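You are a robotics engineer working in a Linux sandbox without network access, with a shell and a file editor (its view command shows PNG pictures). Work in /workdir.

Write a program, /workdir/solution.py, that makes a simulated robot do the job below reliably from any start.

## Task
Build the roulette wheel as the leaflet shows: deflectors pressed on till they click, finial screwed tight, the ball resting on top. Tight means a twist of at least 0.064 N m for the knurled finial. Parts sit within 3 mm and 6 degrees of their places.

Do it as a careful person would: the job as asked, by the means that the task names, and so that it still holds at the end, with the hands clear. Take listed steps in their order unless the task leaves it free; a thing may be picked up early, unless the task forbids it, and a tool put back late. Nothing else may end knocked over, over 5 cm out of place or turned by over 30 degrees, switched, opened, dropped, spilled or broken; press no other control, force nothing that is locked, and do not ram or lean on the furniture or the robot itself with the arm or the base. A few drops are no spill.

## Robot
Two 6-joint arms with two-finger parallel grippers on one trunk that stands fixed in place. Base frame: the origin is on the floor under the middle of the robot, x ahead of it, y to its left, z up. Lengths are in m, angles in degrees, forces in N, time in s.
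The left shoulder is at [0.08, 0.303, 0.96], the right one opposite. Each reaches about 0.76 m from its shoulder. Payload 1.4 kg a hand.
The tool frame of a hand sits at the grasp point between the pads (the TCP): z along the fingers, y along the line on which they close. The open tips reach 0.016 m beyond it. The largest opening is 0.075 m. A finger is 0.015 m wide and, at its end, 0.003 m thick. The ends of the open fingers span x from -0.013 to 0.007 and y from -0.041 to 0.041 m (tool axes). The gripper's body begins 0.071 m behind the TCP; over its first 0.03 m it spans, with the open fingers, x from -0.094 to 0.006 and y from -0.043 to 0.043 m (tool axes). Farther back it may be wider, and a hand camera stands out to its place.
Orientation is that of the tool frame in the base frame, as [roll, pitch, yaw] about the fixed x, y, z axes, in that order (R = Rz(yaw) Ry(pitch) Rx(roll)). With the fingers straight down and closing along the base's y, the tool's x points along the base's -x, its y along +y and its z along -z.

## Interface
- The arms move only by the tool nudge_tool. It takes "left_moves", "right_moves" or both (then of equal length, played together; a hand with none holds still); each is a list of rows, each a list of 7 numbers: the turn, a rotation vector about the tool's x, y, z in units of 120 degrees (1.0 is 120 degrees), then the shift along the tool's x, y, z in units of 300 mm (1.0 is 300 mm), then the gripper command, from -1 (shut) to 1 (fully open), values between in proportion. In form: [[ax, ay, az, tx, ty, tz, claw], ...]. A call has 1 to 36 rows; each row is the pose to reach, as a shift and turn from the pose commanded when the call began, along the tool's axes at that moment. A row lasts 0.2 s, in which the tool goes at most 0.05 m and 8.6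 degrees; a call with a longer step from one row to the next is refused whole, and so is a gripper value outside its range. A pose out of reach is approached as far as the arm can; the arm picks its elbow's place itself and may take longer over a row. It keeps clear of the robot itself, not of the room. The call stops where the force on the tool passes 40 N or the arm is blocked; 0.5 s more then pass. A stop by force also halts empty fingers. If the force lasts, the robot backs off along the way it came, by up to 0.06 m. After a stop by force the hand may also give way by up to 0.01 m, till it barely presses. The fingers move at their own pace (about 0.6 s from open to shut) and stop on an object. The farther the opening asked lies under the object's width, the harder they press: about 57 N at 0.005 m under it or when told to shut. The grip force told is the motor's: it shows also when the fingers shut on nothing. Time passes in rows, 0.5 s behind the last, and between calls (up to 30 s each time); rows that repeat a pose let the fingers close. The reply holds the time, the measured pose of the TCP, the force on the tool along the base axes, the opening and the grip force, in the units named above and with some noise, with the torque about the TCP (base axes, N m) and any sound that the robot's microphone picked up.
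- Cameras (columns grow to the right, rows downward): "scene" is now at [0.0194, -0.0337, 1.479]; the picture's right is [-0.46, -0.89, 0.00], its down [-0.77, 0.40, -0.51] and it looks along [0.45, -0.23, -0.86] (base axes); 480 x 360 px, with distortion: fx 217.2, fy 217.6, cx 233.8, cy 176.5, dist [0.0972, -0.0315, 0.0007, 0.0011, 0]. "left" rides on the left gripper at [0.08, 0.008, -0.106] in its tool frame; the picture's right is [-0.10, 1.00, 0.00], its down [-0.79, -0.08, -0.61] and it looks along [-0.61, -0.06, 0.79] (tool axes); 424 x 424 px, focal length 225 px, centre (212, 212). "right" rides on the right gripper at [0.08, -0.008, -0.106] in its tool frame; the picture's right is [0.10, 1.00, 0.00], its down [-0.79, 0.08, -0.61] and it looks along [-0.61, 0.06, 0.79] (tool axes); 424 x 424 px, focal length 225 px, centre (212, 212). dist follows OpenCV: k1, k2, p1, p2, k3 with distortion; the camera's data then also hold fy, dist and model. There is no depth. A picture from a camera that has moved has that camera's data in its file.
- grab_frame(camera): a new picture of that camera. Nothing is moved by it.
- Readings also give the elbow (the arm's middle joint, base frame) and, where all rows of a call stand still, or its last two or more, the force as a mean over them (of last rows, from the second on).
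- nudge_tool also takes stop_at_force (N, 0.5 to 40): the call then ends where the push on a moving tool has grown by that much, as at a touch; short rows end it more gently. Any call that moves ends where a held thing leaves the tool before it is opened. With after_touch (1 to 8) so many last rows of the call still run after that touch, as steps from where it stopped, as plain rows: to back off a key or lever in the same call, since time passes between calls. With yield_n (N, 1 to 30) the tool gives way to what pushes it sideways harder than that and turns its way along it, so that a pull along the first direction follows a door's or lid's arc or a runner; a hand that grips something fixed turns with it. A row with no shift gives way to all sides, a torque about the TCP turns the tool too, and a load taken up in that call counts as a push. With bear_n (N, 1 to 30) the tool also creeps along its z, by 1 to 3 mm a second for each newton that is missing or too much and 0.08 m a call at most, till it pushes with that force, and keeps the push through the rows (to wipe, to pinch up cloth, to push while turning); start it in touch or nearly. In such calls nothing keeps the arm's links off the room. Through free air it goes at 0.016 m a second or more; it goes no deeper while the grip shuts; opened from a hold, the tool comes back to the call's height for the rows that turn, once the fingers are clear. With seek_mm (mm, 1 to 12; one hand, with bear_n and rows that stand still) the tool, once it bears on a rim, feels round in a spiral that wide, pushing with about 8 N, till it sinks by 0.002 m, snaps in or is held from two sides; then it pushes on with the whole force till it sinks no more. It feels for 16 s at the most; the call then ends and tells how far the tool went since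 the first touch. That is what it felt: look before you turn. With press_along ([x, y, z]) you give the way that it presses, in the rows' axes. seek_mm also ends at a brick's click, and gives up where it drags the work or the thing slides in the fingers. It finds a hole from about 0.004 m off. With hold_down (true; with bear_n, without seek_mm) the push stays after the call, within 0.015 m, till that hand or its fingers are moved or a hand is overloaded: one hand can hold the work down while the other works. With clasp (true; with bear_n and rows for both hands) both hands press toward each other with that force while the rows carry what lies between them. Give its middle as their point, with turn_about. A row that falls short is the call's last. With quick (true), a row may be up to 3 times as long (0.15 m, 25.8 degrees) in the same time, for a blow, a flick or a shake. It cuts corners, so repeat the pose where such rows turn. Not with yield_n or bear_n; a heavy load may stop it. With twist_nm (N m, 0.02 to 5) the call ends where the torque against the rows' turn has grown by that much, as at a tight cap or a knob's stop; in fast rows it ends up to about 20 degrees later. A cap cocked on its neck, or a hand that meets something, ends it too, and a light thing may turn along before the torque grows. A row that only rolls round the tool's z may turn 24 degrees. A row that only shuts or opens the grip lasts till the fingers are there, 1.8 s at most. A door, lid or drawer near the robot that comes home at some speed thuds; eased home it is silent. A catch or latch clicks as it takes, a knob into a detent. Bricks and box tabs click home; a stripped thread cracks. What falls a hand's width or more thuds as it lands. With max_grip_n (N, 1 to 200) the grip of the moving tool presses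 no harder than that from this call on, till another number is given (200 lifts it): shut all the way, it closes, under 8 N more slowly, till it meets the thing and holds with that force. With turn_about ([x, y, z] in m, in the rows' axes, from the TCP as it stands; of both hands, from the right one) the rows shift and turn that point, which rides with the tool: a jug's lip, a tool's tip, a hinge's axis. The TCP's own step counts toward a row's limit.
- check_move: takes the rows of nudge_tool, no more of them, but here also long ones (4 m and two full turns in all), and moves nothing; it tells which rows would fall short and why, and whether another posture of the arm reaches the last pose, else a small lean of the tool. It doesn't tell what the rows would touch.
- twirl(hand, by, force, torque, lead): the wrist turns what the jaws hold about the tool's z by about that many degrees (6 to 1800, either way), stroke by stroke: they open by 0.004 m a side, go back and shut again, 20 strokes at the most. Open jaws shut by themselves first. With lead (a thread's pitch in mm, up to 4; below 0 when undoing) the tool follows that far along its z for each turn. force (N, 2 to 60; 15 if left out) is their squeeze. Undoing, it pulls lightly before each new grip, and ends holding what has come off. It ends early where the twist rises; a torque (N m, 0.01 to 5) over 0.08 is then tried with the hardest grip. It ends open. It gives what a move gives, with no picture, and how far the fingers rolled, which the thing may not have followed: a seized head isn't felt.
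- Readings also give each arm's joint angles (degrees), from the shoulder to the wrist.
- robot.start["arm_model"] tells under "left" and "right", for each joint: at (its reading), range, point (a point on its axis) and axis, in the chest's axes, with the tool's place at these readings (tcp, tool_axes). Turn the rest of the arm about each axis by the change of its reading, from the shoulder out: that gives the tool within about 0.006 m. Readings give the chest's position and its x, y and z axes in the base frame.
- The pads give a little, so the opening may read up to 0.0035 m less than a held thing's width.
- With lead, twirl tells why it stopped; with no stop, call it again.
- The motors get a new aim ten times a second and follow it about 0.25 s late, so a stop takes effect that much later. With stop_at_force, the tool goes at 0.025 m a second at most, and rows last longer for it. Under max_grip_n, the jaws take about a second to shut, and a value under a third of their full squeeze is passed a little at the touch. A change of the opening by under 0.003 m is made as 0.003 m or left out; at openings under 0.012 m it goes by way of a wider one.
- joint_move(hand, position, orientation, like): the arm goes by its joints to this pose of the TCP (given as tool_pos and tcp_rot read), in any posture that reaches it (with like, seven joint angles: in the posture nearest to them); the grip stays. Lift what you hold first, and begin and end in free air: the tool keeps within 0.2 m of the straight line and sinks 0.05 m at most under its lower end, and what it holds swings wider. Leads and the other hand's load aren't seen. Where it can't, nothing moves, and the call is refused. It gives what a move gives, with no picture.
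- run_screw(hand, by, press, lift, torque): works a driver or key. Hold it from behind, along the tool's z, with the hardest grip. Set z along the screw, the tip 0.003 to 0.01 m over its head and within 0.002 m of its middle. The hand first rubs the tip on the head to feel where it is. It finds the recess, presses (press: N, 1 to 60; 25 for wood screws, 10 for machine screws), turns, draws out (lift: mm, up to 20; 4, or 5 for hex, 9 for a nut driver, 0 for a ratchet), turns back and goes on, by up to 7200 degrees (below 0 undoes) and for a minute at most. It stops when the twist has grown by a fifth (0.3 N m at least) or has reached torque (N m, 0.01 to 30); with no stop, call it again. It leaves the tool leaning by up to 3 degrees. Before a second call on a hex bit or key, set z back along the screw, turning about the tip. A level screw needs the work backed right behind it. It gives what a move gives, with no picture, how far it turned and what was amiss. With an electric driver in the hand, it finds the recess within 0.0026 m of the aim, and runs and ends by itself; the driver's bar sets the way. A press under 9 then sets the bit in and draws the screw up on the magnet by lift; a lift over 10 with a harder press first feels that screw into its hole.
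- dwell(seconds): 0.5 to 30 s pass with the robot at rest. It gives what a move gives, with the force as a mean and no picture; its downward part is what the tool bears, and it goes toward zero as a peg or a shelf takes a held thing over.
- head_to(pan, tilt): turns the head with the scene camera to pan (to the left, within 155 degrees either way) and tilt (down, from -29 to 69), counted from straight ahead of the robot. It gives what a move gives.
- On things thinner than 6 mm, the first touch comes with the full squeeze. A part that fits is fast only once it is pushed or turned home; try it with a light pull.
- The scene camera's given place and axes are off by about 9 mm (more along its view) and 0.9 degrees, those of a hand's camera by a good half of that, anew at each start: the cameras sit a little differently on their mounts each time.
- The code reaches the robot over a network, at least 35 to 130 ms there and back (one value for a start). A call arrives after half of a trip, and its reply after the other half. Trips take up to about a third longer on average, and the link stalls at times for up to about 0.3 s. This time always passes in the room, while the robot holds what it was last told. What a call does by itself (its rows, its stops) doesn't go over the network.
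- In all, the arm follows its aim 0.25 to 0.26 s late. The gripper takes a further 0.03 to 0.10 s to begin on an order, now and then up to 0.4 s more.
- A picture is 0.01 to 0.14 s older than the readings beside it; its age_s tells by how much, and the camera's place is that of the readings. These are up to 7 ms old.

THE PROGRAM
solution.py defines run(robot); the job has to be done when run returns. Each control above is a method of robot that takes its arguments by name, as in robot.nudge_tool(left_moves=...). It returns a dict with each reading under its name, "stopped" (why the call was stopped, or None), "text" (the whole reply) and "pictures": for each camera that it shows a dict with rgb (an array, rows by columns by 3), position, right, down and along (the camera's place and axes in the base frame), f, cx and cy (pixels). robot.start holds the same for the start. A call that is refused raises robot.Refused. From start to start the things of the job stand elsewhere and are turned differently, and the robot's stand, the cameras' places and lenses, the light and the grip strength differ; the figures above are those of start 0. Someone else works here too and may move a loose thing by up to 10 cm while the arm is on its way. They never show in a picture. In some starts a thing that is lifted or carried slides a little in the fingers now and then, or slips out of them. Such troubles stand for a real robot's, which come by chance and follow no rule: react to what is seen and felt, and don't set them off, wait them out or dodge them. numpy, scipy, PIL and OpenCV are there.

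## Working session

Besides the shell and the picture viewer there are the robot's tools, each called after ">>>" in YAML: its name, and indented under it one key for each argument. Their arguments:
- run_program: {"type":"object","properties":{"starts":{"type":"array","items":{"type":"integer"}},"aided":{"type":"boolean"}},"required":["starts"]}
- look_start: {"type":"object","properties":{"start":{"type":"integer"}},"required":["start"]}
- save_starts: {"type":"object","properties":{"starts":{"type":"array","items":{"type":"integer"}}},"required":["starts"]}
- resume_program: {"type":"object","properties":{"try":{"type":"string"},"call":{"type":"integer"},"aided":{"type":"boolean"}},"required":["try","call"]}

Start 0 reads:
clock: 0.0
left_tool_pos: [0.3164, 0.3472, 0.9707]
left_tcp_rot: [179.5, -0.3, -179.9]
left_force: [-0.1, 0.5, -0.7]
left_ft_torque: [-0.02, 0.03, 0.02]
left_gripper_width: 0.075
left_gripper_force: 0.1
left_joint angles: [-8.7, 7.2, 0.0, 99.1, 73.9, 90.5, -8.6]
left_elbow: [0.1131, 0.3082, 1.2221]
right_tool_pos: [0.1586, -0.5402, 1.0134]
right_tcp_rot: [-179.4, -0.3, 180.0]
right_force: [-0.1, 0.4, 0.5]
right_ft_torque: [0.02, -0.02, -0.01]
right_gripper_width: 0.075
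right_gripper_force: 0.0
right_joint angles: [-59.0, 1.5, 0.0, 95.6, 82.5, 90.6, -59.0]
right_elbow: [0.0739, -0.323, 1.2242]
chest position: [0.0, -0.0, 0.9599]
chest axes: [[1.0, 0.0, 0.0], [0.0, 1.0, 0.0], [0.0, 0.0, 1.0]]
head pan, tilt: [-27.3, 59.6]
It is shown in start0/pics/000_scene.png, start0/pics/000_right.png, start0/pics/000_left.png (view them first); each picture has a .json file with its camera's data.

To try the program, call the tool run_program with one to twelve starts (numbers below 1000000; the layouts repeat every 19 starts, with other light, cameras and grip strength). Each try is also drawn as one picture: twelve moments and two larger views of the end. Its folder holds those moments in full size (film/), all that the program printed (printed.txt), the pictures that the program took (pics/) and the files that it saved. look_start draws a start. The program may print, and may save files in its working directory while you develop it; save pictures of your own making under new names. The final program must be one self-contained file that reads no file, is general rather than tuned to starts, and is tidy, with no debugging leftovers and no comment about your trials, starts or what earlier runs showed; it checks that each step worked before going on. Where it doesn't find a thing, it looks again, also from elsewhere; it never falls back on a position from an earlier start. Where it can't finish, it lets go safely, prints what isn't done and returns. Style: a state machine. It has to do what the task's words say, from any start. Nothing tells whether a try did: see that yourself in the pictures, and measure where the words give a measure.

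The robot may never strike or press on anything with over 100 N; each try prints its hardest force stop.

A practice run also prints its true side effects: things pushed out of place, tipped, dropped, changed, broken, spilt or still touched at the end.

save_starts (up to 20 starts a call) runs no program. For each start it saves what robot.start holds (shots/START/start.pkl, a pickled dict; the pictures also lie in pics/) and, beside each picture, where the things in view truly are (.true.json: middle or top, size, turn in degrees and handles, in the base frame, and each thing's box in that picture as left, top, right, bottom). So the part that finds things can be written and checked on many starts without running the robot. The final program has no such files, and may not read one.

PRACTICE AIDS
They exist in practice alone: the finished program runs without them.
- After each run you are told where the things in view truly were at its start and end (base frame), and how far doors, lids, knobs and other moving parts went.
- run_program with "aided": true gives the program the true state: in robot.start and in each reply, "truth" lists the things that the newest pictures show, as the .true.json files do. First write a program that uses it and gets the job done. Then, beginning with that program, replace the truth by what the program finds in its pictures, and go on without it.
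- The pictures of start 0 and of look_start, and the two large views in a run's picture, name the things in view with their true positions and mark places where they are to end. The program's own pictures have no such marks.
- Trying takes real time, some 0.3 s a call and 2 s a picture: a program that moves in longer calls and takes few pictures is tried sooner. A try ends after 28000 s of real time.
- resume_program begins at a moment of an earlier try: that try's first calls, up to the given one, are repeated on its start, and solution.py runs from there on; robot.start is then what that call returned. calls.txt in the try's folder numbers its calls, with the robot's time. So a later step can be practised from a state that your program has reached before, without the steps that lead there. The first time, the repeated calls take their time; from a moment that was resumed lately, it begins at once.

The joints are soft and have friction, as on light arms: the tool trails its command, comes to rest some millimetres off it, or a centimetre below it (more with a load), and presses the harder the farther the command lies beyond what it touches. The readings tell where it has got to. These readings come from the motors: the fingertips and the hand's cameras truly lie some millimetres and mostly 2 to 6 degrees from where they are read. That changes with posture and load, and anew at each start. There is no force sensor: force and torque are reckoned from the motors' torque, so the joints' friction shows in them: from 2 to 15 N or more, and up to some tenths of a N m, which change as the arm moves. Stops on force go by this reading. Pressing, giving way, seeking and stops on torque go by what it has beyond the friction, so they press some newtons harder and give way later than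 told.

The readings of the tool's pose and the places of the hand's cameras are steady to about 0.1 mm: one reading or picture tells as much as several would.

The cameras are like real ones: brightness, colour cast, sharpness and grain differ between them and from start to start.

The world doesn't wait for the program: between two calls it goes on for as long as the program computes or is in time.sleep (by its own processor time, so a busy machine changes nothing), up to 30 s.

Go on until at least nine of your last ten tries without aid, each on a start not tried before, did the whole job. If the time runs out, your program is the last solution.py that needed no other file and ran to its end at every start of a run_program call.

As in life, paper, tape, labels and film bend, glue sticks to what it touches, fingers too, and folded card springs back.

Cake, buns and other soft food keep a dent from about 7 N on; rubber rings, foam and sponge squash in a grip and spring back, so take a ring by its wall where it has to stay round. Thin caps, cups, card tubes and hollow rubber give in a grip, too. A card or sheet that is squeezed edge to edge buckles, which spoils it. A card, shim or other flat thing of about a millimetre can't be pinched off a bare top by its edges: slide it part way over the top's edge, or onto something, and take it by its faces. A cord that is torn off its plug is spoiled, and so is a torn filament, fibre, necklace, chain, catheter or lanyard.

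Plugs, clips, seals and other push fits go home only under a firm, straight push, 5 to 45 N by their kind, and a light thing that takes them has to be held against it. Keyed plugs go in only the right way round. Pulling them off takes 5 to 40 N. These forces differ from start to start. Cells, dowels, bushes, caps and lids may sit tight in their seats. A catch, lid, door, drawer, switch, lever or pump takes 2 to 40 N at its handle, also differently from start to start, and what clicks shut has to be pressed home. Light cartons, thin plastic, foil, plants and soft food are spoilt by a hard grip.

```bash
cd /workdir && ls -laR . | head -50 && for f in start0/pics/*.json; do echo $f; cat $f; echo; done
```

```text
.:
total 16
drwxr-xr-x  4 agent agent 4096 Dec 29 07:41 .
drwxr-xr-x 22 root  root  4096 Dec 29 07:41 ..
drwxr-xr-x  2 agent agent 4096 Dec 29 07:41 pics
drwxr-xr-x  3 agent agent 4096 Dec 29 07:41 start0

./pics:
total 8
drwxr-xr-x 2 agent agent 4096 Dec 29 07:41 .
drwxr-xr-x 4 agent agent 4096 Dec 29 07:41 ..

./start0:
total 12
drwxr-xr-x 3 agent agent 4096 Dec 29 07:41 .
drwxr-xr-x 4 agent agent 4096 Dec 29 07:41 ..
drwxr-xr-x 2 agent agent 4096 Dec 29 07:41 pics

./start0/pics:
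total 756
drwxr-xr-x 2 agent agent   4096 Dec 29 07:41 .
drwxr-xr-x 3 agent agent   4096 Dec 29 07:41 ..
-rw-r--r-- 1 agent agent    196 Jan  1  1970 000_left.json
-rw-r--r-- 1 agent agent 240259 Jan  1  1970 000_left.png
-rw-r--r-- 1 agent agent    198 Jan  1  1970 000_right.json
-rw-r--r-- 1 agent agent 236513 Jan  1  1970 000_right.png
-rw-r--r-- 1 agent agent    277 Jan  1  1970 000_scene.json
-rw-r--r-- 1 agent agent 271045 Jan  1  1970 000_scene.png
start0/pics/000_left.json
{"position": [0.2365, 0.3548, 1.077], "right": [0.0966, 0.9953, 0.0076], "down": [0.79, -0.0814, 0.6077], "along": [0.6055, -0.0527, -0.7941], "f": 225.1, "cx": 212.0, "cy": 212.0, "age_s": 0.044}
start0/pics/000_right.json
{"position": [0.0799, -0.5476, 1.1199], "right": [-0.0961, 0.9954, -0.0111], "down": [0.7893, 0.083, 0.6082], "along": [0.6064, 0.0497, -0.7936], "f": 225.1, "cx": 212.0, "cy": 212.0, "age_s": 0.05}
start0/pics/000_scene.json
{"position": [0.0194, -0.0337, 1.479], "right": [-0.4584, -0.8888, 0.0], "down": [-0.7667, 0.3954, -0.5057], "along": [0.4495, -0.2318, -0.8627], "f": 217.2, "cx": 233.8, "cy": 176.5, "fy": 217.6, "dist": [0.0972, -0.0315, 0.0007, 0.0011, 0], "model": "radial", "age_s": 0.022}
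```

View /workdir/start0/pics/000_scene.png

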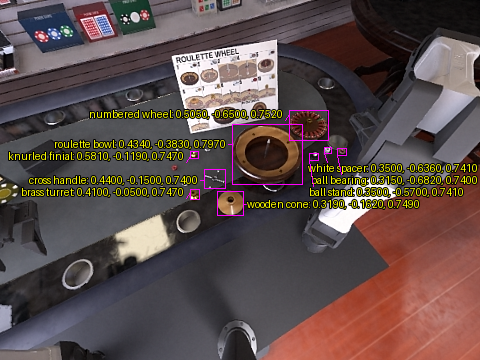

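View /workdir/start0/pics/000_right.png

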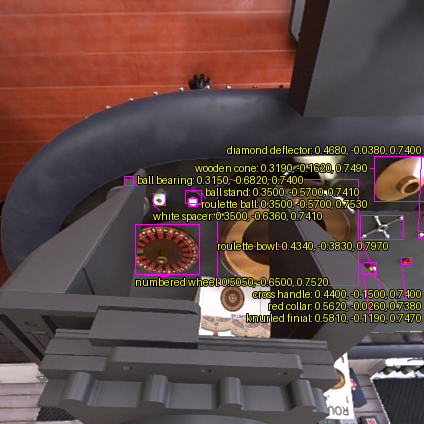

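View /workdir/start0/pics/000_left.png

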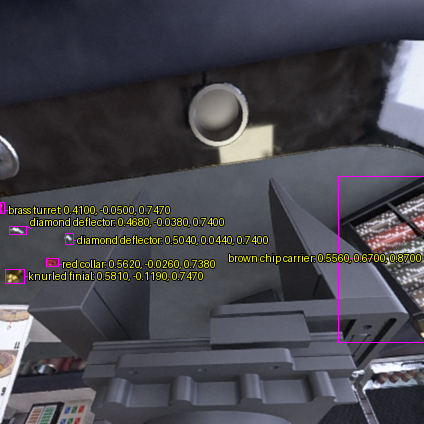

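>>> save_starts:
  starts: [0,1,2,3,4,5,6,7,8,9,10,11,12,13,14,15,16,17,18]

```text
shots/0: start.pkl, pics/000_scene.true.json, pics/000_right.true.json, pics/000_left.true.json
shots/1: start.pkl, pics/000_scene.true.json, pics/000_right.true.json, pics/000_left.true.json
shots/2: start.pkl, pics/000_scene.true.json, pics/000_right.true.json, pics/000_left.true.json
shots/3: start.pkl, pics/000_scene.true.json, pics/000_right.true.json, pics/000_left.true.json
shots/4: start.pkl, pics/000_scene.true.json, pics/000_right.true.json, pics/000_left.true.json
shots/5: start.pkl, pics/000_scene.true.json, pics/000_right.true.json, pics/000_left.true.json
shots/6: start.pkl, pics/000_scene.true.json, pics/000_right.true.json, pics/000_left.true.json
shots/7: start.pkl, pics/000_scene.true.json, pics/000_right.true.json, pics/000_left.true.json
shots/8: start.pkl, pics/000_scene.true.json, pics/000_right.true.json, pics/000_left.true.json
shots/9: start.pkl, pics/000_scene.true.json, pics/000_right.true.json, pics/000_left.true.json
shots/10: start.pkl, pics/000_scene.true.json, pics/000_right.true.json, pics/000_left.true.json
shots/11: start.pkl, pics/000_scene.true.json, pics/000_right.true.json, pics/000_left.true.json
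shots/12: start.pkl, pics/000_scene.true.json, pics/000_right.true.json, pics/000_left.true.json
shots/13: start.pkl, pics/000_scene.true.json, pics/000_right.true.json, pics/000_left.true.json
shots/14: start.pkl, pics/000_scene.true.json, pics/000_right.true.json, pics/000_left.true.json
shots/15: start.pkl, pics/000_scene.true.json, pics/000_right.true.json, pics/000_left.true.json
shots/16: start.pkl, pics/000_scene.true.json, pics/000_right.true.json, pics/000_left.true.json
shots/17: start.pkl, pics/000_scene.true.json, pics/000_right.true.json, pics/000_left.true.json
shots/18: start.pkl, pics/000_scene.true.json, pics/000_right.true.json, pics/000_left.true.json
```

>>> look_start:
  start: 1

```text
clock: 0.0
left_tool_pos: [0.3171, 0.3484, 0.9717]
left_tcp_rot: [179.3, -0.2, -179.8]
left_force: [0.0, -0.2, 0.7]
left_ft_torque: [0.0, 0.01, -0.01]
left_gripper_width: 0.075
left_gripper_force: 0.1
left_joint angles: [-8.8, 7.2, 0.0, 98.9, 74.0, 90.7, -8.6]
left_elbow: [0.112, 0.3079, 1.222]
right_tool_pos: [0.2485, -0.3834, 0.9726]
right_tcp_rot: [179.9, 0.2, -179.7]
right_force: [-0.6, -0.4, 0.1]
right_ft_torque: [-0.03, -0.02, 0.01]
right_gripper_width: 0.075
right_gripper_force: 0.1
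right_joint angles: [-19.8, -5.6, 0.0, 111.6, 73.9, 89.8, -20.1]
right_elbow: [0.0541, -0.298, 1.2231]
chest position: [-0.0001, 0.0, 0.96]
chest axes: [[1.0, 0.0, 0.0], [0.0, 1.0, 0.0], [0.0, 0.0, 1.0]]
head pan, tilt: [-33.4, 50.5]
pictures: runs/002_start1/pics/000_scene.png, runs/002_start1/pics/000_right.png, runs/002_start1/pics/000_left.png
```

```bash
cd /workdir && ls -R shots/0 runs; for f in shots/0/pics/*.true.json; do echo $f; cat $f; echo; done; python3 -c "
import pickle
s=pickle.load(open('shots/0/start.pkl','rb'))
for k,v in s.items():
    if k=='pictures':
        for c,p in v.items(): print(c,{a:(b if a!='rgb' else b.shape) for a,b in p.items()})
    else: print(k,v)
"; nproc; free -g; python3 -V; pip list 2>/dev/null
```

```text
runs:
002_start1

runs/002_start1:
pics

runs/002_start1/pics:
000_left.json
000_left.png
000_right.json
000_right.png
000_scene.json
000_scene.png

shots/0:
pics
start.pkl

shots/0/pics:
000_left.json
000_left.png
000_left.true.json
000_right.json
000_right.png
000_right.true.json
000_scene.json
000_scene.png
000_scene.true.json
shots/0/pics/000_left.true.json
{"time_s": 0.0, "things": [{"name": "roulette bowl", "centre": [0.434, -0.383, 0.797], "size": [0.278, 0.278, 0.124], "yaw": -90.0, "tilt": 0, "foot_top_z": [0.735, 0.859]}, {"name": "white spacer", "centre": [0.35, -0.636, 0.741], "size": [0.022, 0.022, 0.012], "yaw": 166.0, "tilt": 0, "foot_top_z": [0.735, 0.747]}, {"name": "ball bearing", "centre": [0.315, -0.682, 0.74], "size": [0.03, 0.03, 0.01], "yaw": -172.0, "tilt": 0, "foot_top_z": [0.735, 0.745]}, {"name": "numbered wheel", "centre": [0.505, -0.65, 0.752], "size": [0.17, 0.17, 0.034], "yaw": -94.0, "tilt": 0, "foot_top_z": [0.735, 0.769]}, {"name": "wooden cone", "centre": [0.319, -0.162, 0.749], "size": [0.098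, 0.098, 0.028], "yaw": -94.0, "tilt": 0, "foot_top_z": [0.735, 0.763]}, {"name": "brass turret", "centre": [0.41, -0.05, 0.747], "size": [0.036, 0.036, 0.025], "yaw": 104.0, "tilt": 0, "foot_top_z": [0.735, 0.76], "box": [0, 202, 4, 213]}, {"name": "cross handle", "centre": [0.44, -0.15, 0.74], "size": [0.071, 0.071, 0.011], "yaw": 177.0, "tilt": 0, "foot_top_z": [0.735, 0.746]}, {"name": "red collar", "centre": [0.562, -0.026, 0.738], "size": [0.02, 0.02, 0.007], "yaw": -53.0, "tilt": 0, "foot_top_z": [0.735, 0.742], "box": [46, 258, 58, 266]}, {"name": "roulette ball", "centre": [0.35, -0.57, 0.753], "size": [0.016, 0.016, 0.016], "yaw": -119.0, "tilt": 0, "foot_top_z": [0.745, 0.761]}, {"name": "knurled finial", "centre": [0.581, -0.119, 0.747], "size": [0.026, 0.026, 0.024], "yaw": -111.0, "tilt": 0, "foot_top_z": [0.735, 0.759], "box": [5, 269, 24, 283]}, {"name": "diamond deflector", "centre": [0.468, -0.038, 0.74], "size": [0.025, 0.012, 0.01], "yaw": 63.0, "tilt": 0, "foot_top_z": [0.735, 0.746], "box": [9, 226, 26, 234]}, {"name": "diamond deflector", "centre": [0.504, 0.044, 0.74], "size": [0.025, 0.012, 0.01], "yaw": 151.0, "tilt": 0, "foot_top_z": [0.735, 0.746], "box": [65, 233, 73, 244]}, {"name": "ball stand", "centre": [0.35, -0.57, 0.741], "size": [0.032, 0.032, 0.012], "yaw": -119.0, "tilt": 0, "foot_top_z": [0.735, 0.747]}, {"name": "brown chip carrier", "centre": [0.556, 0.67, 0.87], "size": [0.166, 0.11, 0.271], "yaw": -60.0, "tilt": 0, "foot_top_z": [0.735, 1.006], "handles": [[0.556, 0.67, 1.0]], "box": [338, 176, 424, 342]}]}
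shots/0/pics/000_right.true.json
{"time_s": 0.0, "things": [{"name": "roulette bowl", "centre": [0.434, -0.383, 0.797], "size": [0.278, 0.278, 0.124], "yaw": -90.0, "tilt": 0, "foot_top_z": [0.735, 0.859], "box": [217, 179, 358, 285]}, {"name": "white spacer", "centre": [0.35, -0.636, 0.741], "size": [0.022, 0.022, 0.012], "yaw": 166.0, "tilt": 0, "foot_top_z": [0.735, 0.747], "box": [153, 193, 165, 205]}, {"name": "ball bearing", "centre": [0.315, -0.682, 0.74], "size": [0.03, 0.03, 0.01], "yaw": -172.0, "tilt": 0, "foot_top_z": [0.735, 0.745], "box": [124, 176, 133, 185]}, {"name": "numbered wheel", "centre": [0.505, -0.65, 0.752], "size": [0.17, 0.17, 0.034], "yaw": -94.0, "tilt": 0, "foot_top_z": [0.735, 0.769], "box": [135, 224, 199, 274]}, {"name": "wooden cone", "centre": [0.319, -0.162, 0.749], "size": [0.098, 0.098, 0.028], "yaw": -94.0, "tilt": 0, "foot_top_z": [0.735, 0.763], "box": [374, 156, 424, 201]}, {"name": "brass turret", "centre": [0.41, -0.05, 0.747], "size": [0.036, 0.036, 0.025], "yaw": 104.0, "tilt": 0, "foot_top_z": [0.735, 0.76]}, {"name": "cross handle", "centre": [0.44, -0.15, 0.74], "size": [0.071, 0.071, 0.011], "yaw": 177.0, "tilt": 0, "foot_top_z": [0.735, 0.746], "box": [360, 215, 403, 239]}, {"name": "red collar", "centre": [0.562, -0.026, 0.738], "size": [0.02, 0.02, 0.007], "yaw": -53.0, "tilt": 0, "foot_top_z": [0.735, 0.742], "box": [401, 257, 411, 264]}, {"name": "roulette ball", "centre": [0.35, -0.57, 0.753], "size": [0.016, 0.016, 0.016], "yaw": -119.0, "tilt": 0, "foot_top_z": [0.745, 0.761], "box": [188, 198, 197, 206]}, {"name": "knurled finial", "centre": [0.581, -0.119, 0.747], "size": [0.026, 0.026, 0.024], "yaw": -111.0, "tilt": 0, "foot_top_z": [0.735, 0.759], "box": [363, 262, 376, 274]}, {"name": "diamond deflector", "centre":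 [0.468, -0.038, 0.74], "size": [0.025, 0.012, 0.01], "yaw": 63.0, "tilt": 0, "foot_top_z": [0.735, 0.746], "box": [418, 231, 424, 238]}, {"name": "diamond deflector", "centre": [0.504, 0.044, 0.74], "size": [0.025, 0.012, 0.01], "yaw": 151.0, "tilt": 0, "foot_top_z": [0.735, 0.746]}, {"name": "ball stand", "centre": [0.35, -0.57, 0.741], "size": [0.032, 0.032, 0.012], "yaw": -119.0, "tilt": 0, "foot_top_z": [0.735, 0.747], "box": [185, 190, 201, 203]}, {"name": "brown chip carrier", "centre": [0.556, 0.67, 0.87], "size": [0.166, 0.11, 0.271], "yaw": -60.0, "tilt": 0, "foot_top_z": [0.735, 1.006], "handles": [[0.556, 0.67, 1.0]]}]}
shots/0/pics/000_scene.true.json
{"time_s": 0.0, "things": [{"name": "roulette bowl", "centre": [0.434, -0.383, 0.797], "size": [0.278, 0.278, 0.124], "yaw": -90.0, "tilt": 0, "foot_top_z": [0.735, 0.859], "box": [232, 124, 302, 184]}, {"name": "white spacer", "centre": [0.35, -0.636, 0.741], "size": [0.022, 0.022, 0.012], "yaw": 166.0, "tilt": 0, "foot_top_z": [0.735, 0.747], "box": [324, 147, 331, 153]}, {"name": "ball bearing", "centre": [0.315, -0.682, 0.74], "size": [0.03, 0.03, 0.01], "yaw": -172.0, "tilt": 0, "foot_top_z": [0.735, 0.745], "box": [337, 148, 346, 155]}, {"name": "numbered wheel", "centre": [0.505, -0.65, 0.752], "size": [0.17, 0.17, 0.034], "yaw": -94.0, "tilt": 0, "foot_top_z": [0.735, 0.769], "box": [289, 110, 328, 140]}, {"name": "wooden cone", "centre": [0.319, -0.162, 0.749], "size": [0.098, 0.098, 0.028], "yaw": -94.0, "tilt": 0, "foot_top_z": [0.735, 0.763], "box": [217, 191, 243, 215]}, {"name": "brass turret", "centre": [0.41, -0.05, 0.747], "size": [0.036, 0.036, 0.025], "yaw": 104.0, "tilt": 0, "foot_top_z": [0.735, 0.76], "box": [190, 189, 199, 199]}, {"name": "cross handle", "centre": [0.44, -0.15, 0.74], "size":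 [0.071, 0.071, 0.011], "yaw": 177.0, "tilt": 0, "foot_top_z": [0.735, 0.746], "box": [204, 169, 225, 188]}, {"name": "red collar", "centre": [0.562, -0.026, 0.738], "size": [0.02, 0.02, 0.007], "yaw": -53.0, "tilt": 0, "foot_top_z": [0.735, 0.742]}, {"name": "roulette ball", "centre": [0.35, -0.57, 0.753], "size": [0.016, 0.016, 0.016], "yaw": -119.0, "tilt": 0, "foot_top_z": [0.745, 0.761]}, {"name": "knurled finial", "centre": [0.581, -0.119, 0.747], "size": [0.026, 0.026, 0.024], "yaw": -111.0, "tilt": 0, "foot_top_z": [0.735, 0.759], "box": [190, 151, 198, 158]}, {"name": "diamond deflector", "centre": [0.468, -0.038, 0.74], "size": [0.025, 0.012, 0.01], "yaw": 63.0, "tilt": 0, "foot_top_z": [0.735, 0.746]}, {"name": "diamond deflector", "centre": [0.504, 0.044, 0.74], "size": [0.025, 0.012, 0.01], "yaw": 151.0, "tilt": 0, "foot_top_z": [0.735, 0.746]}, {"name": "ball stand", "centre": [0.35, -0.57, 0.741], "size": [0.032, 0.032, 0.012], "yaw": -119.0, "tilt": 0, "foot_top_z": [0.735, 0.747], "box": [309, 153, 318, 160]}, {"name": "brown chip carrier", "centre": [0.556, 0.67, 0.87], "size": [0.166, 0.11, 0.271], "yaw": -60.0, "tilt": 0, "foot_top_z": [0.735, 1.006], "handles": [[0.556, 0.67, 1.0]]}]}
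stopped None
text clock: 0.0
left_tool_pos: [0.3164, 0.3472, 0.9707]
left_tcp_rot: [179.5, -0.3, -179.9]
left_force: [-0.1, 0.5, -0.7]
left_ft_torque: [-0.02, 0.03, 0.02]
left_gripper_width: 0.075
left_gripper_force: 0.1
left_joint angles: [-8.7, 7.2, 0.0, 99.1, 73.9, 90.5, -8.6]
left_elbow: [0.1131, 0.3082, 1.2221]
right_tool_pos: [0.1586, -0.5402, 1.0134]
right_tcp_rot: [-179.4, -0.3, 180.0]
right_force: [-0.1, 0.4, 0.5]
right_ft_torque: [0.02, -0.02, -0.01]
right_gripper_width: 0.075
right_gripper_force: 0.0
right_joint angles: [-59.0, 1.5, 0.0, 95.6, 82.5, 90.6, -59.0]
right_elbow: [0.0739, -0.323, 1.2242]
chest position: [0.0, -0.0, 0.9599]
chest axes: [[1.0, 0.0, 0.0], [0.0, 1.0, 0.0], [0.0, 0.0, 1.0]]
head pan, tilt: [-27.3, 59.6]
clock 0.0
left_tool_pos [0.3164, 0.3472, 0.9707]
left_tcp_rot [179.5, -0.3, -179.9]
left_force [-0.1, 0.5, -0.7]
left_ft_torque [-0.02, 0.03, 0.02]
left_gripper_width 0.075
left_gripper_force 0.1
left_joint angles [-8.7, 7.2, 0.0, 99.1, 73.9, 90.5, -8.6]
left_elbow [0.1131, 0.3082, 1.2221]
right_tool_pos [0.1586, -0.5402, 1.0134]
right_tcp_rot [-179.4, -0.3, 180.0]
right_force [-0.1, 0.4, 0.5]
right_ft_torque [0.02, -0.02, -0.01]
right_gripper_width 0.075
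right_gripper_force 0.0
right_joint angles [-59.0, 1.5, 0.0, 95.6, 82.5, 90.6, -59.0]
right_elbow [0.0739, -0.323, 1.2242]
chest position [0.0, -0.0, 0.9599]
chest axes [[1.0, 0.0, 0.0], [0.0, 1.0, 0.0], [0.0, 0.0, 1.0]]
head pan, tilt [-27.3, 59.6]
scene {'position': array([ 0.0194, -0.0337,  1.479 ]), 'right': array([-0.4584, -0.8888,  0.    ]), 'down': array([-0.7667,  0.3954, -0.5057]), 'along': array([ 0.4495, -0.2318, -0.8627]), 'f': 217.2, 'cx': 233.8, 'cy': 176.5, 'fy': 217.6, 'dist': array([ 0.0972, -0.0315,  0.0007,  0.0011,  0.    ]), 'model': 'radial', 'age_s': 0.022, 'rgb': (360, 480, 3)}
right {'position': array([ 0.0799, -0.5476,  1.1199]), 'right': array([-0.0961,  0.9954, -0.0111]), 'down': array([0.7893, 0.083 , 0.6082]), 'along': array([ 0.6064,  0.0497, -0.7936]), 'f': 225.1, 'cx': 212.0, 'cy': 212.0, 'age_s': 0.05, 'rgb': (424, 424, 3)}
left {'position': array([0.2365, 0.3548, 1.077 ]), 'right': array([0.0966, 0.9953, 0.0076]), 'down': array([ 0.79  , -0.0814,  0.6077]), 'along': array([ 0.6055, -0.0527, -0.7941]), 'f': 225.1, 'cx': 212.0, 'cy': 212.0, 'age_s': 0.044, 'rgb': (424, 424, 3)}
arm_model {'left': {'at': [-8.68, 7.22, 0.0, 99.09, 73.93, 90.52, -8.6], 'range': [[-148.0, 173.0], [-88.0, 118.0], [0.0, 0.0], [2.0, 175.0], [-88.0, 88.0], [2.0, 178.0], [-118.0, 118.0]], 'point': [[0.06, 0.3, -0.0409], [0.0798, 0.303, 0.0], [0.0798, 0.303, 0.0], [0.1126, 0.308, 0.2619], [0.3617, 0.346, 0.2507], [0.4004, 0.352, 0.1766], [0.3612, 0.3463, 0.1414]], 'axis': [[0.0, 0.0, -1.0], [-0.1509, 0.9885, 0.0], [0.0, 0.0, 0.0], [-0.1509, 0.9885, 0.0], [-0.1509, 0.9885, 0.0], [0.9885, 0.1509, -0.0041], [0.0054, -0.0084, 1.0]], 'slides': [False, False, False, False, False, False, False], 'tcp': [0.3165, 0.3473, 0.0107], 'tool_axes': [[-1.0, -0.0014, 0.0054], [-0.0014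, 1.0, 0.0084], [-0.0054, 0.0084, -1.0]]}, 'right': {'at': [-59.0, 1.52, 0.0, 95.57, 82.48, 90.56, -58.95], 'range': [[-148.0, 173.0], [-88.0, 118.0], [0.0, 0.0], [2.0, 175.0], [-88.0, 88.0], [2.0, 178.0], [-118.0, 118.0]], 'point': [[0.06, -0.3, -0.0409], [0.0703, -0.3171, 0.0], [0.0703, -0.3171, 0.0], [0.0739, -0.3231, 0.2639], [0.203, -0.5379, 0.2932], [0.2236, -0.5722, 0.2195], [0.2031, -0.5388, 0.1839]], 'axis': [[0.0, 0.0, 1.0], [0.8572, 0.5151, 0.0], [0.0, 0.0, 0.0], [0.8572, 0.5151, 0.0], [0.8572, 0.5151, 0.0], [-0.515, 0.8571, -0.0074], [-0.0045, -0.0113, -0.9999]], 'slides': [False, False, False, False, False, False, False], 'tcp': [0.1585, -0.5402, 0.0531], 'tool_axes': [[-1.0, 0.0009, 0.0045], [0.0008, 0.9999, -0.0113], [-0.0045, -0.0113, -0.9999]]}}
2
               total        used        free      shared  buff/cache   available
Mem:               3           0           3           0           0           3
Swap:              0           0           0
Python 3.13.15
```

View /workdir/runs/002_start1/pics/000_scene.png

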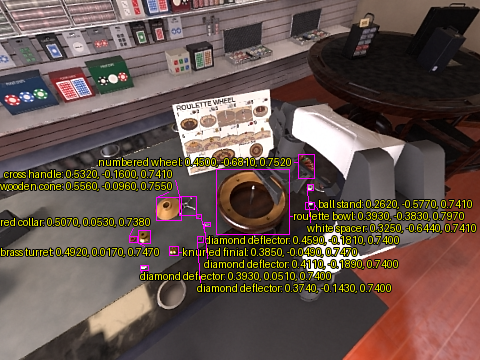

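```bash
cd /workdir && python3 -c "
import json,pickle
for i in range(19):
    t=json.load(open(f'shots/{i}/pics/000_scene.true.json'))
    s=pickle.load(open(f'shots/{i}/start.pkl','rb'))
    print('---',i, s['head pan, tilt'], s['left_tool_pos'], s['right_tool_pos'], s['chest position'])
    for th in t['things']:
        print('  %-20s %s %s yaw %s tilt %s %s'%(th['name'],th['centre'],th['size'],th['yaw'],th['tilt'],{k:v for k,v in th.items() if k not in ('name','centre','size','yaw','tilt','box','foot_top_z')} or ''))
" > layouts.txt; head -100 layouts.txt; python3 -c "import numpy, scipy, cv2, PIL; print(numpy.__version__, scipy.__version__, cv2.__version__, PIL.__version__)"; python3 -c "import matplotlib" ; python3 -c "import torch"; python3 -c "import sklearn"; which gcc g++ cc
```

```text
--- 0 [-27.3, 59.6] [0.3164, 0.3472, 0.9707] [0.1586, -0.5402, 1.0134] [0.0, -0.0, 0.9599]
  roulette bowl        [0.434, -0.383, 0.797] [0.278, 0.278, 0.124] yaw -90.0 tilt 0 
  white spacer         [0.35, -0.636, 0.741] [0.022, 0.022, 0.012] yaw 166.0 tilt 0 
  ball bearing         [0.315, -0.682, 0.74] [0.03, 0.03, 0.01] yaw -172.0 tilt 0 
  numbered wheel       [0.505, -0.65, 0.752] [0.17, 0.17, 0.034] yaw -94.0 tilt 0 
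  wooden cone          [0.319, -0.162, 0.749] [0.098, 0.098, 0.028] yaw -94.0 tilt 0 
  brass turret         [0.41, -0.05, 0.747] [0.036, 0.036, 0.025] yaw 104.0 tilt 0 
  cross handle         [0.44, -0.15, 0.74] [0.071, 0.071, 0.011] yaw 177.0 tilt 0 
  red collar           [0.562, -0.026, 0.738] [0.02, 0.02, 0.007] yaw -53.0 tilt 0 
  roulette ball        [0.35, -0.57, 0.753] [0.016, 0.016, 0.016] yaw -119.0 tilt 0 
  knurled finial       [0.581, -0.119, 0.747] [0.026, 0.026, 0.024] yaw -111.0 tilt 0 
  diamond deflector    [0.468, -0.038, 0.74] [0.025, 0.012, 0.01] yaw 63.0 tilt 0 
  diamond deflector    [0.504, 0.044, 0.74] [0.025, 0.012, 0.01] yaw 151.0 tilt 0 
  ball stand           [0.35, -0.57, 0.741] [0.032, 0.032, 0.012] yaw -119.0 tilt 0 
  brown chip carrier   [0.556, 0.67, 0.87] [0.166, 0.11, 0.271] yaw -60.0 tilt 0 {'handles': [[0.556, 0.67, 1.0]]}
--- 1 [-33.4, 50.5] [0.3171, 0.3484, 0.9717] [0.2485, -0.3834, 0.9726] [-0.0001, 0.0, 0.96]
  roulette bowl        [0.393, -0.383, 0.797] [0.278, 0.278, 0.124] yaw -93.0 tilt 0 
  white spacer         [0.325, -0.644, 0.741] [0.022, 0.022, 0.012] yaw -124.0 tilt 0 
  numbered wheel       [0.45, -0.681, 0.752] [0.17, 0.17, 0.034] yaw -89.0 tilt 0 
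  wooden cone          [0.556, -0.096, 0.755] [0.098, 0.098, 0.028] yaw 133.0 tilt 7 
  brass turret         [0.492, 0.017, 0.747] [0.036, 0.036, 0.025] yaw -102.0 tilt 0 
  cross handle         [0.532, -0.16, 0.741] [0.071, 0.071, 0.011] yaw -102.0 tilt 0 
  red collar           [0.507, 0.053, 0.738] [0.02, 0.02, 0.007] yaw 150.0 tilt 0 
  roulette ball        [0.262, -0.577, 0.753] [0.016, 0.016, 0.016] yaw -104.0 tilt 0 
  knurled finial       [0.385, -0.049, 0.747] [0.026, 0.026, 0.024] yaw -178.0 tilt 0 
  diamond deflector    [0.459, -0.181, 0.74] [0.025, 0.012, 0.01] yaw -84.0 tilt 0 
  diamond deflector    [0.411, -0.189, 0.74] [0.025, 0.012, 0.01] yaw -124.0 tilt 0 
  diamond deflector    [0.393, 0.051, 0.74] [0.025, 0.012, 0.01] yaw 53.0 tilt 0 
  diamond deflector    [0.374, -0.143, 0.74] [0.025, 0.012, 0.01] yaw 102.0 tilt 0 
  ball stand           [0.262, -0.577, 0.741] [0.032, 0.032, 0.012] yaw -104.0 tilt 0 
  price card           [0.528, 0.625, 0.96] [0.07, 0.032, 0.04] yaw -62.0 tilt 0 
  brown chip carrier   [0.506, 0.67, 0.87] [0.166, 0.11, 0.271] yaw -60.0 tilt 0 {'handles': [[0.506, 0.67, 1.0]]}
--- 2 [8.7, 60.0] [0.2934, 0.2641, 1.0299] [0.2944, -0.413, 0.9707] [0.0001, -0.0, 0.9599]
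  roulette bowl        [0.535, 0.002, 0.797] [0.278, 0.278, 0.124] yaw -45.0 tilt 0 
  white spacer         [0.703, -0.256, 0.741] [0.022, 0.022, 0.012] yaw 141.0 tilt 0 
  ball bearing         [0.602, -0.245, 0.74] [0.03, 0.03, 0.01] yaw 100.0 tilt 0 
  numbered wheel       [0.789, -0.128, 0.752] [0.17, 0.17, 0.034] yaw -52.0 tilt 0 
  wooden cone          [0.316, 0.107, 0.749] [0.098, 0.098, 0.028] yaw -19.0 tilt 0 
  brass turret         [0.508, 0.237, 0.747] [0.036, 0.036, 0.025] yaw -134.0 tilt 0 
  cross handle         [0.447, 0.208, 0.74] [0.071, 0.071, 0.011] yaw -48.0 tilt 0 
  red collar           [0.393, 0.105, 0.738] [0.02, 0.02, 0.007] yaw -134.0 tilt 0 
  roulette ball        [0.672, -0.194, 0.753] [0.016, 0.016, 0.016] yaw -46.0 tilt 0 
  knurled finial       [0.272, 0.349, 0.747] [0.026, 0.026, 0.024] yaw -32.0 tilt 0 
  diamond deflector    [0.389, 0.294, 0.74] [0.025, 0.012, 0.01] yaw 169.0 tilt 0 
  diamond deflector    [0.406, 0.15, 0.74] [0.025, 0.012, 0.01] yaw 99.0 tilt 0 
  diamond deflector    [0.287, 0.235, 0.74] [0.025, 0.012, 0.01] yaw -167.0 tilt 0 
  diamond deflector    [0.353, 0.249, 0.74] [0.025, 0.012, 0.01] yaw 111.0 tilt 0 
  roulette leaflet     [0.68, 0.302, 0.868] [0.42, 0.193, 0.265] yaw -47.0 tilt 0 
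--- 3 [-42.1, 52.9] [0.3155, 0.347, 0.971] [0.3044, -0.338, 1.0011] [0.0, -0.0001, 0.96]
  roulette bowl        [0.367, -0.317, 0.797] [0.278, 0.278, 0.124] yaw -92.0 tilt 0 
  white spacer         [0.429, -0.496, 0.741] [0.022, 0.022, 0.012] yaw -48.0 tilt 0 
  numbered wheel       [0.429, -0.66, 0.752] [0.17, 0.17, 0.034] yaw -112.0 tilt 0 
  wooden cone          [0.346, -0.102, 0.755] [0.098, 0.098, 0.028] yaw -86.0 tilt 7 
  brass turret         [0.571, -0.101, 0.747] [0.036, 0.036, 0.025] yaw -62.0 tilt 0 
  cross handle         [0.421, -0.065, 0.74] [0.071, 0.071, 0.011] yaw -60.0 tilt 0 
  red collar           [0.575, -0.143, 0.738] [0.02, 0.02, 0.007] yaw 55.0 tilt 0 
  roulette ball        [0.258, -0.502, 0.753] [0.016, 0.016, 0.016] yaw -112.0 tilt 0 
  knurled finial       [0.258, -0.124, 0.747] [0.026, 0.026, 0.024] yaw 122.0 tilt 0 
  diamond deflector    [0.368, -0.144, 0.74] [0.025, 0.012, 0.01] yaw -157.0 tilt 0 
  diamond deflector    [0.44, 0.014, 0.74] [0.025, 0.012, 0.01] yaw -98.0 tilt 0 
  diamond deflector    [0.384, 0.105, 0.74] [0.025, 0.012, 0.01] yaw 0.0 tilt 0 
  diamond deflector    [0.541, -0.01, 0.74] [0.025, 0.012, 0.01] yaw 96.0 tilt 0 
  ball stand           [0.258, -0.502, 0.741] [0.032, 0.032, 0.012] yaw -112.0 tilt 0 
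  roulette leaflet     [0.696, -0.4, 0.868] [0.42, 0.193, 0.265] yaw -93.0 tilt 0 
  brown chip carrier   [0.506, 0.72, 0.87] [0.166, 0.11, 0.271] yaw -60.0 tilt 0 {'handles': [[0.506, 0.72, 1.0]]}
--- 4 [-28.9, 56.1] [0.3147, 0.35, 0.9708] [0.2695, -0.2879, 1.0031] [-0.0001, -0.0001, 0.9602]
  roulette bowl        [0.363, -0.339, 0.797] [0.278, 0.278, 0.124] yaw -93.0 tilt 0 
  white spacer         [0.286, -0.638, 0.741] [0.022, 0.022, 0.012] yaw -160.0 tilt 0 
  ball bearing         [0.267, -0.579, 0.74] [0.03, 0.03, 0.01] yaw -45.0 tilt 0 
  numbered wheel       [0.463, -0.694, 0.752] [0.17, 0.17, 0.034] yaw -60.0 tilt 0 
  wooden cone          [0.464, -0.06, 0.749] [0.098, 0.098, 0.028] yaw -73.0 tilt 0 
  brass turret         [0.315, -0.086, 0.747] [0.036, 0.036, 0.025] yaw -178.0 tilt 0 
  cross handle         [0.594, -0.045, 0.74] [0.071, 0.071, 0.011] yaw 119.0 tilt 0 
  red collar           [0.44, 0.036, 0.738] [0.02, 0.02, 0.007] yaw -97.0 tilt 0 
  roulette ball        [0.295, -0.522, 0.753] [0.016, 0.016, 0.016] yaw -90.0 tilt 0 
  knurled finial       [0.497, -0.157, 0.747] [0.026, 0.026, 0.024] yaw -26.0 tilt 0 
  diamond deflector    [0.39, 0.034, 0.74] [0.025, 0.012, 0.01] yaw -121.0 tilt 0 
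  diamond deflector    [0.365, -0.117, 0.74] [0.025, 0.012, 0.01] yaw -111.0 tilt 0 
  diamond deflector    [0.353, 0.169, 0.74] [0.025, 0.012, 0.01] yaw 51.0 tilt 0 
  diamond deflector    [0.406, 0.092, 0.74] [0.025, 0.012, 0.01] yaw 135.0 tilt 0 
  ball stand           [0.295, -0.522, 0.741] [0.032, 0.032, 0.012] yaw -90.0 tilt 0 
  brown chip carrier   [0.506, 0.72, 0.87] [0.166, 0.11, 0.271] yaw -60.0 tilt 0 {'handles': [[0.506, 0.72, 1.0]]}
--- 5 [-30.5, 63.8] [0.3107, 0.368, 0.9707] [0.2817, -0.2758, 1.0268] [0.0001, -0.0001, 0.9599]
  roulette bowl        [0.373, -0.337, 0.797] [0.278, 0.278, 0.124] yaw -87.0 tilt 0 
  white spacer         [0.316, -0.609, 0.741] [0.022, 0.022, 0.012] yaw 71.0 tilt 0 
  ball bearing         [0.261, -0.614, 0.74] [0.03, 0.03, 0.01] yaw 134.0 tilt 0 
  numbered wheel       [0.497, -0.67, 0.752] [0.17, 0.17, 0.034] yaw -27.0 tilt 0 
  wooden cone          [0.412, -0.03, 0.749] [0.098, 0.098, 0.028] yaw 90.0 tilt 0 
  brass turret         [0.321, -0.115, 0.747] [0.036, 0.036, 0.025] yaw 167.0 tilt 0 
  cross handle         [0.449, 0.101, 0.74] [0.071, 0.071, 0.011] yaw 134.0 tilt 0 
  red collar           [0.434, -0.157, 0.738] [0.02, 0.02, 0.007] yaw 50.0 tilt 0 
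  roulette ball        [0.325, -0.521, 0.753] [0.016, 0.016, 0.016] yaw -89.0 tilt 0 
  knurled finial       [0.56, 0.004, 0.747] [0.026, 0.026, 0.024] yaw 81.0 tilt 0 
  diamond deflector    [0.564, -0.089, 0.74] [0.025, 0.012, 0.01] yaw -168.0 tilt 0 
  diamond deflector    [0.558, -0.189, 0.74] [0.025, 0.012, 0.01] yaw -37.0 tilt 0 
  diamond deflector    [0.617, -0.031, 0.74] [0.025, 0.012, 0.01] yaw 94.0 tilt 0 
  diamond deflector    [0.558, -0.128, 0.74] [0.025, 0.012, 0.01] yaw 0.0 tilt 0 
  ball stand           [0.325, -0.521, 0.741] [0.032, 0.032, 0.012] yaw -89.0 tilt 0 
  brown chip carrier   [0.506, 0.72, 0.87] [0.166, 0.11, 0.271] yaw -60.0 tilt 0 {'handles': [[0.506, 0.72, 1.0]]}
--- 6 [6.3, 54.1] [0.2966, 0.2601, 1.0174] [0.3047, -0.3851, 0.9709] [-0.0, 0.0001, 0.96]
2.3.5 1.16.1 4.12.0 12.3.0Traceback (most recent call last):
  File "<string>", line 1, in <module>
    import matplotlib
ModuleNotFoundError: No module named 'matplotlib'
Traceback (most recent call last):
  File "<string>", line 1, in <module>
    import torch
ModuleNotFoundError: No module named 'torch'
Traceback (most recent call last):
  File "<string>", line 1, in <module>
    import sklearn
ModuleNotFoundError: No module named 'sklearn'
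which: no gcc in (/usr/local/sbin:/usr/local/bin:/usr/sbin:/usr/bin:/sbin:/bin)
which: no g++ in (/usr/local/sbin:/usr/local/bin:/usr/sbin:/usr/bin:/sbin:/bin)
which: no cc in (/usr/local/sbin:/usr/local/bin:/usr/sbin:/usr/bin:/sbin:/bin)
```

```bash
cd /workdir && python3 -c "
import cv2,numpy as np
ims=[cv2.imread(f'shots/{i}/pics/000_scene.png') for i in range(19)]
ims.append(ims[0]*0)
for k in range(2):
    sub=ims[k*10:k*10+9]
    cv2.imwrite(f'pics/sheet{k}.png',np.vstack([np.hstack(sub[r*3:r*3+3]) for r in range(3)]))
"
```

```text
(no output)
```

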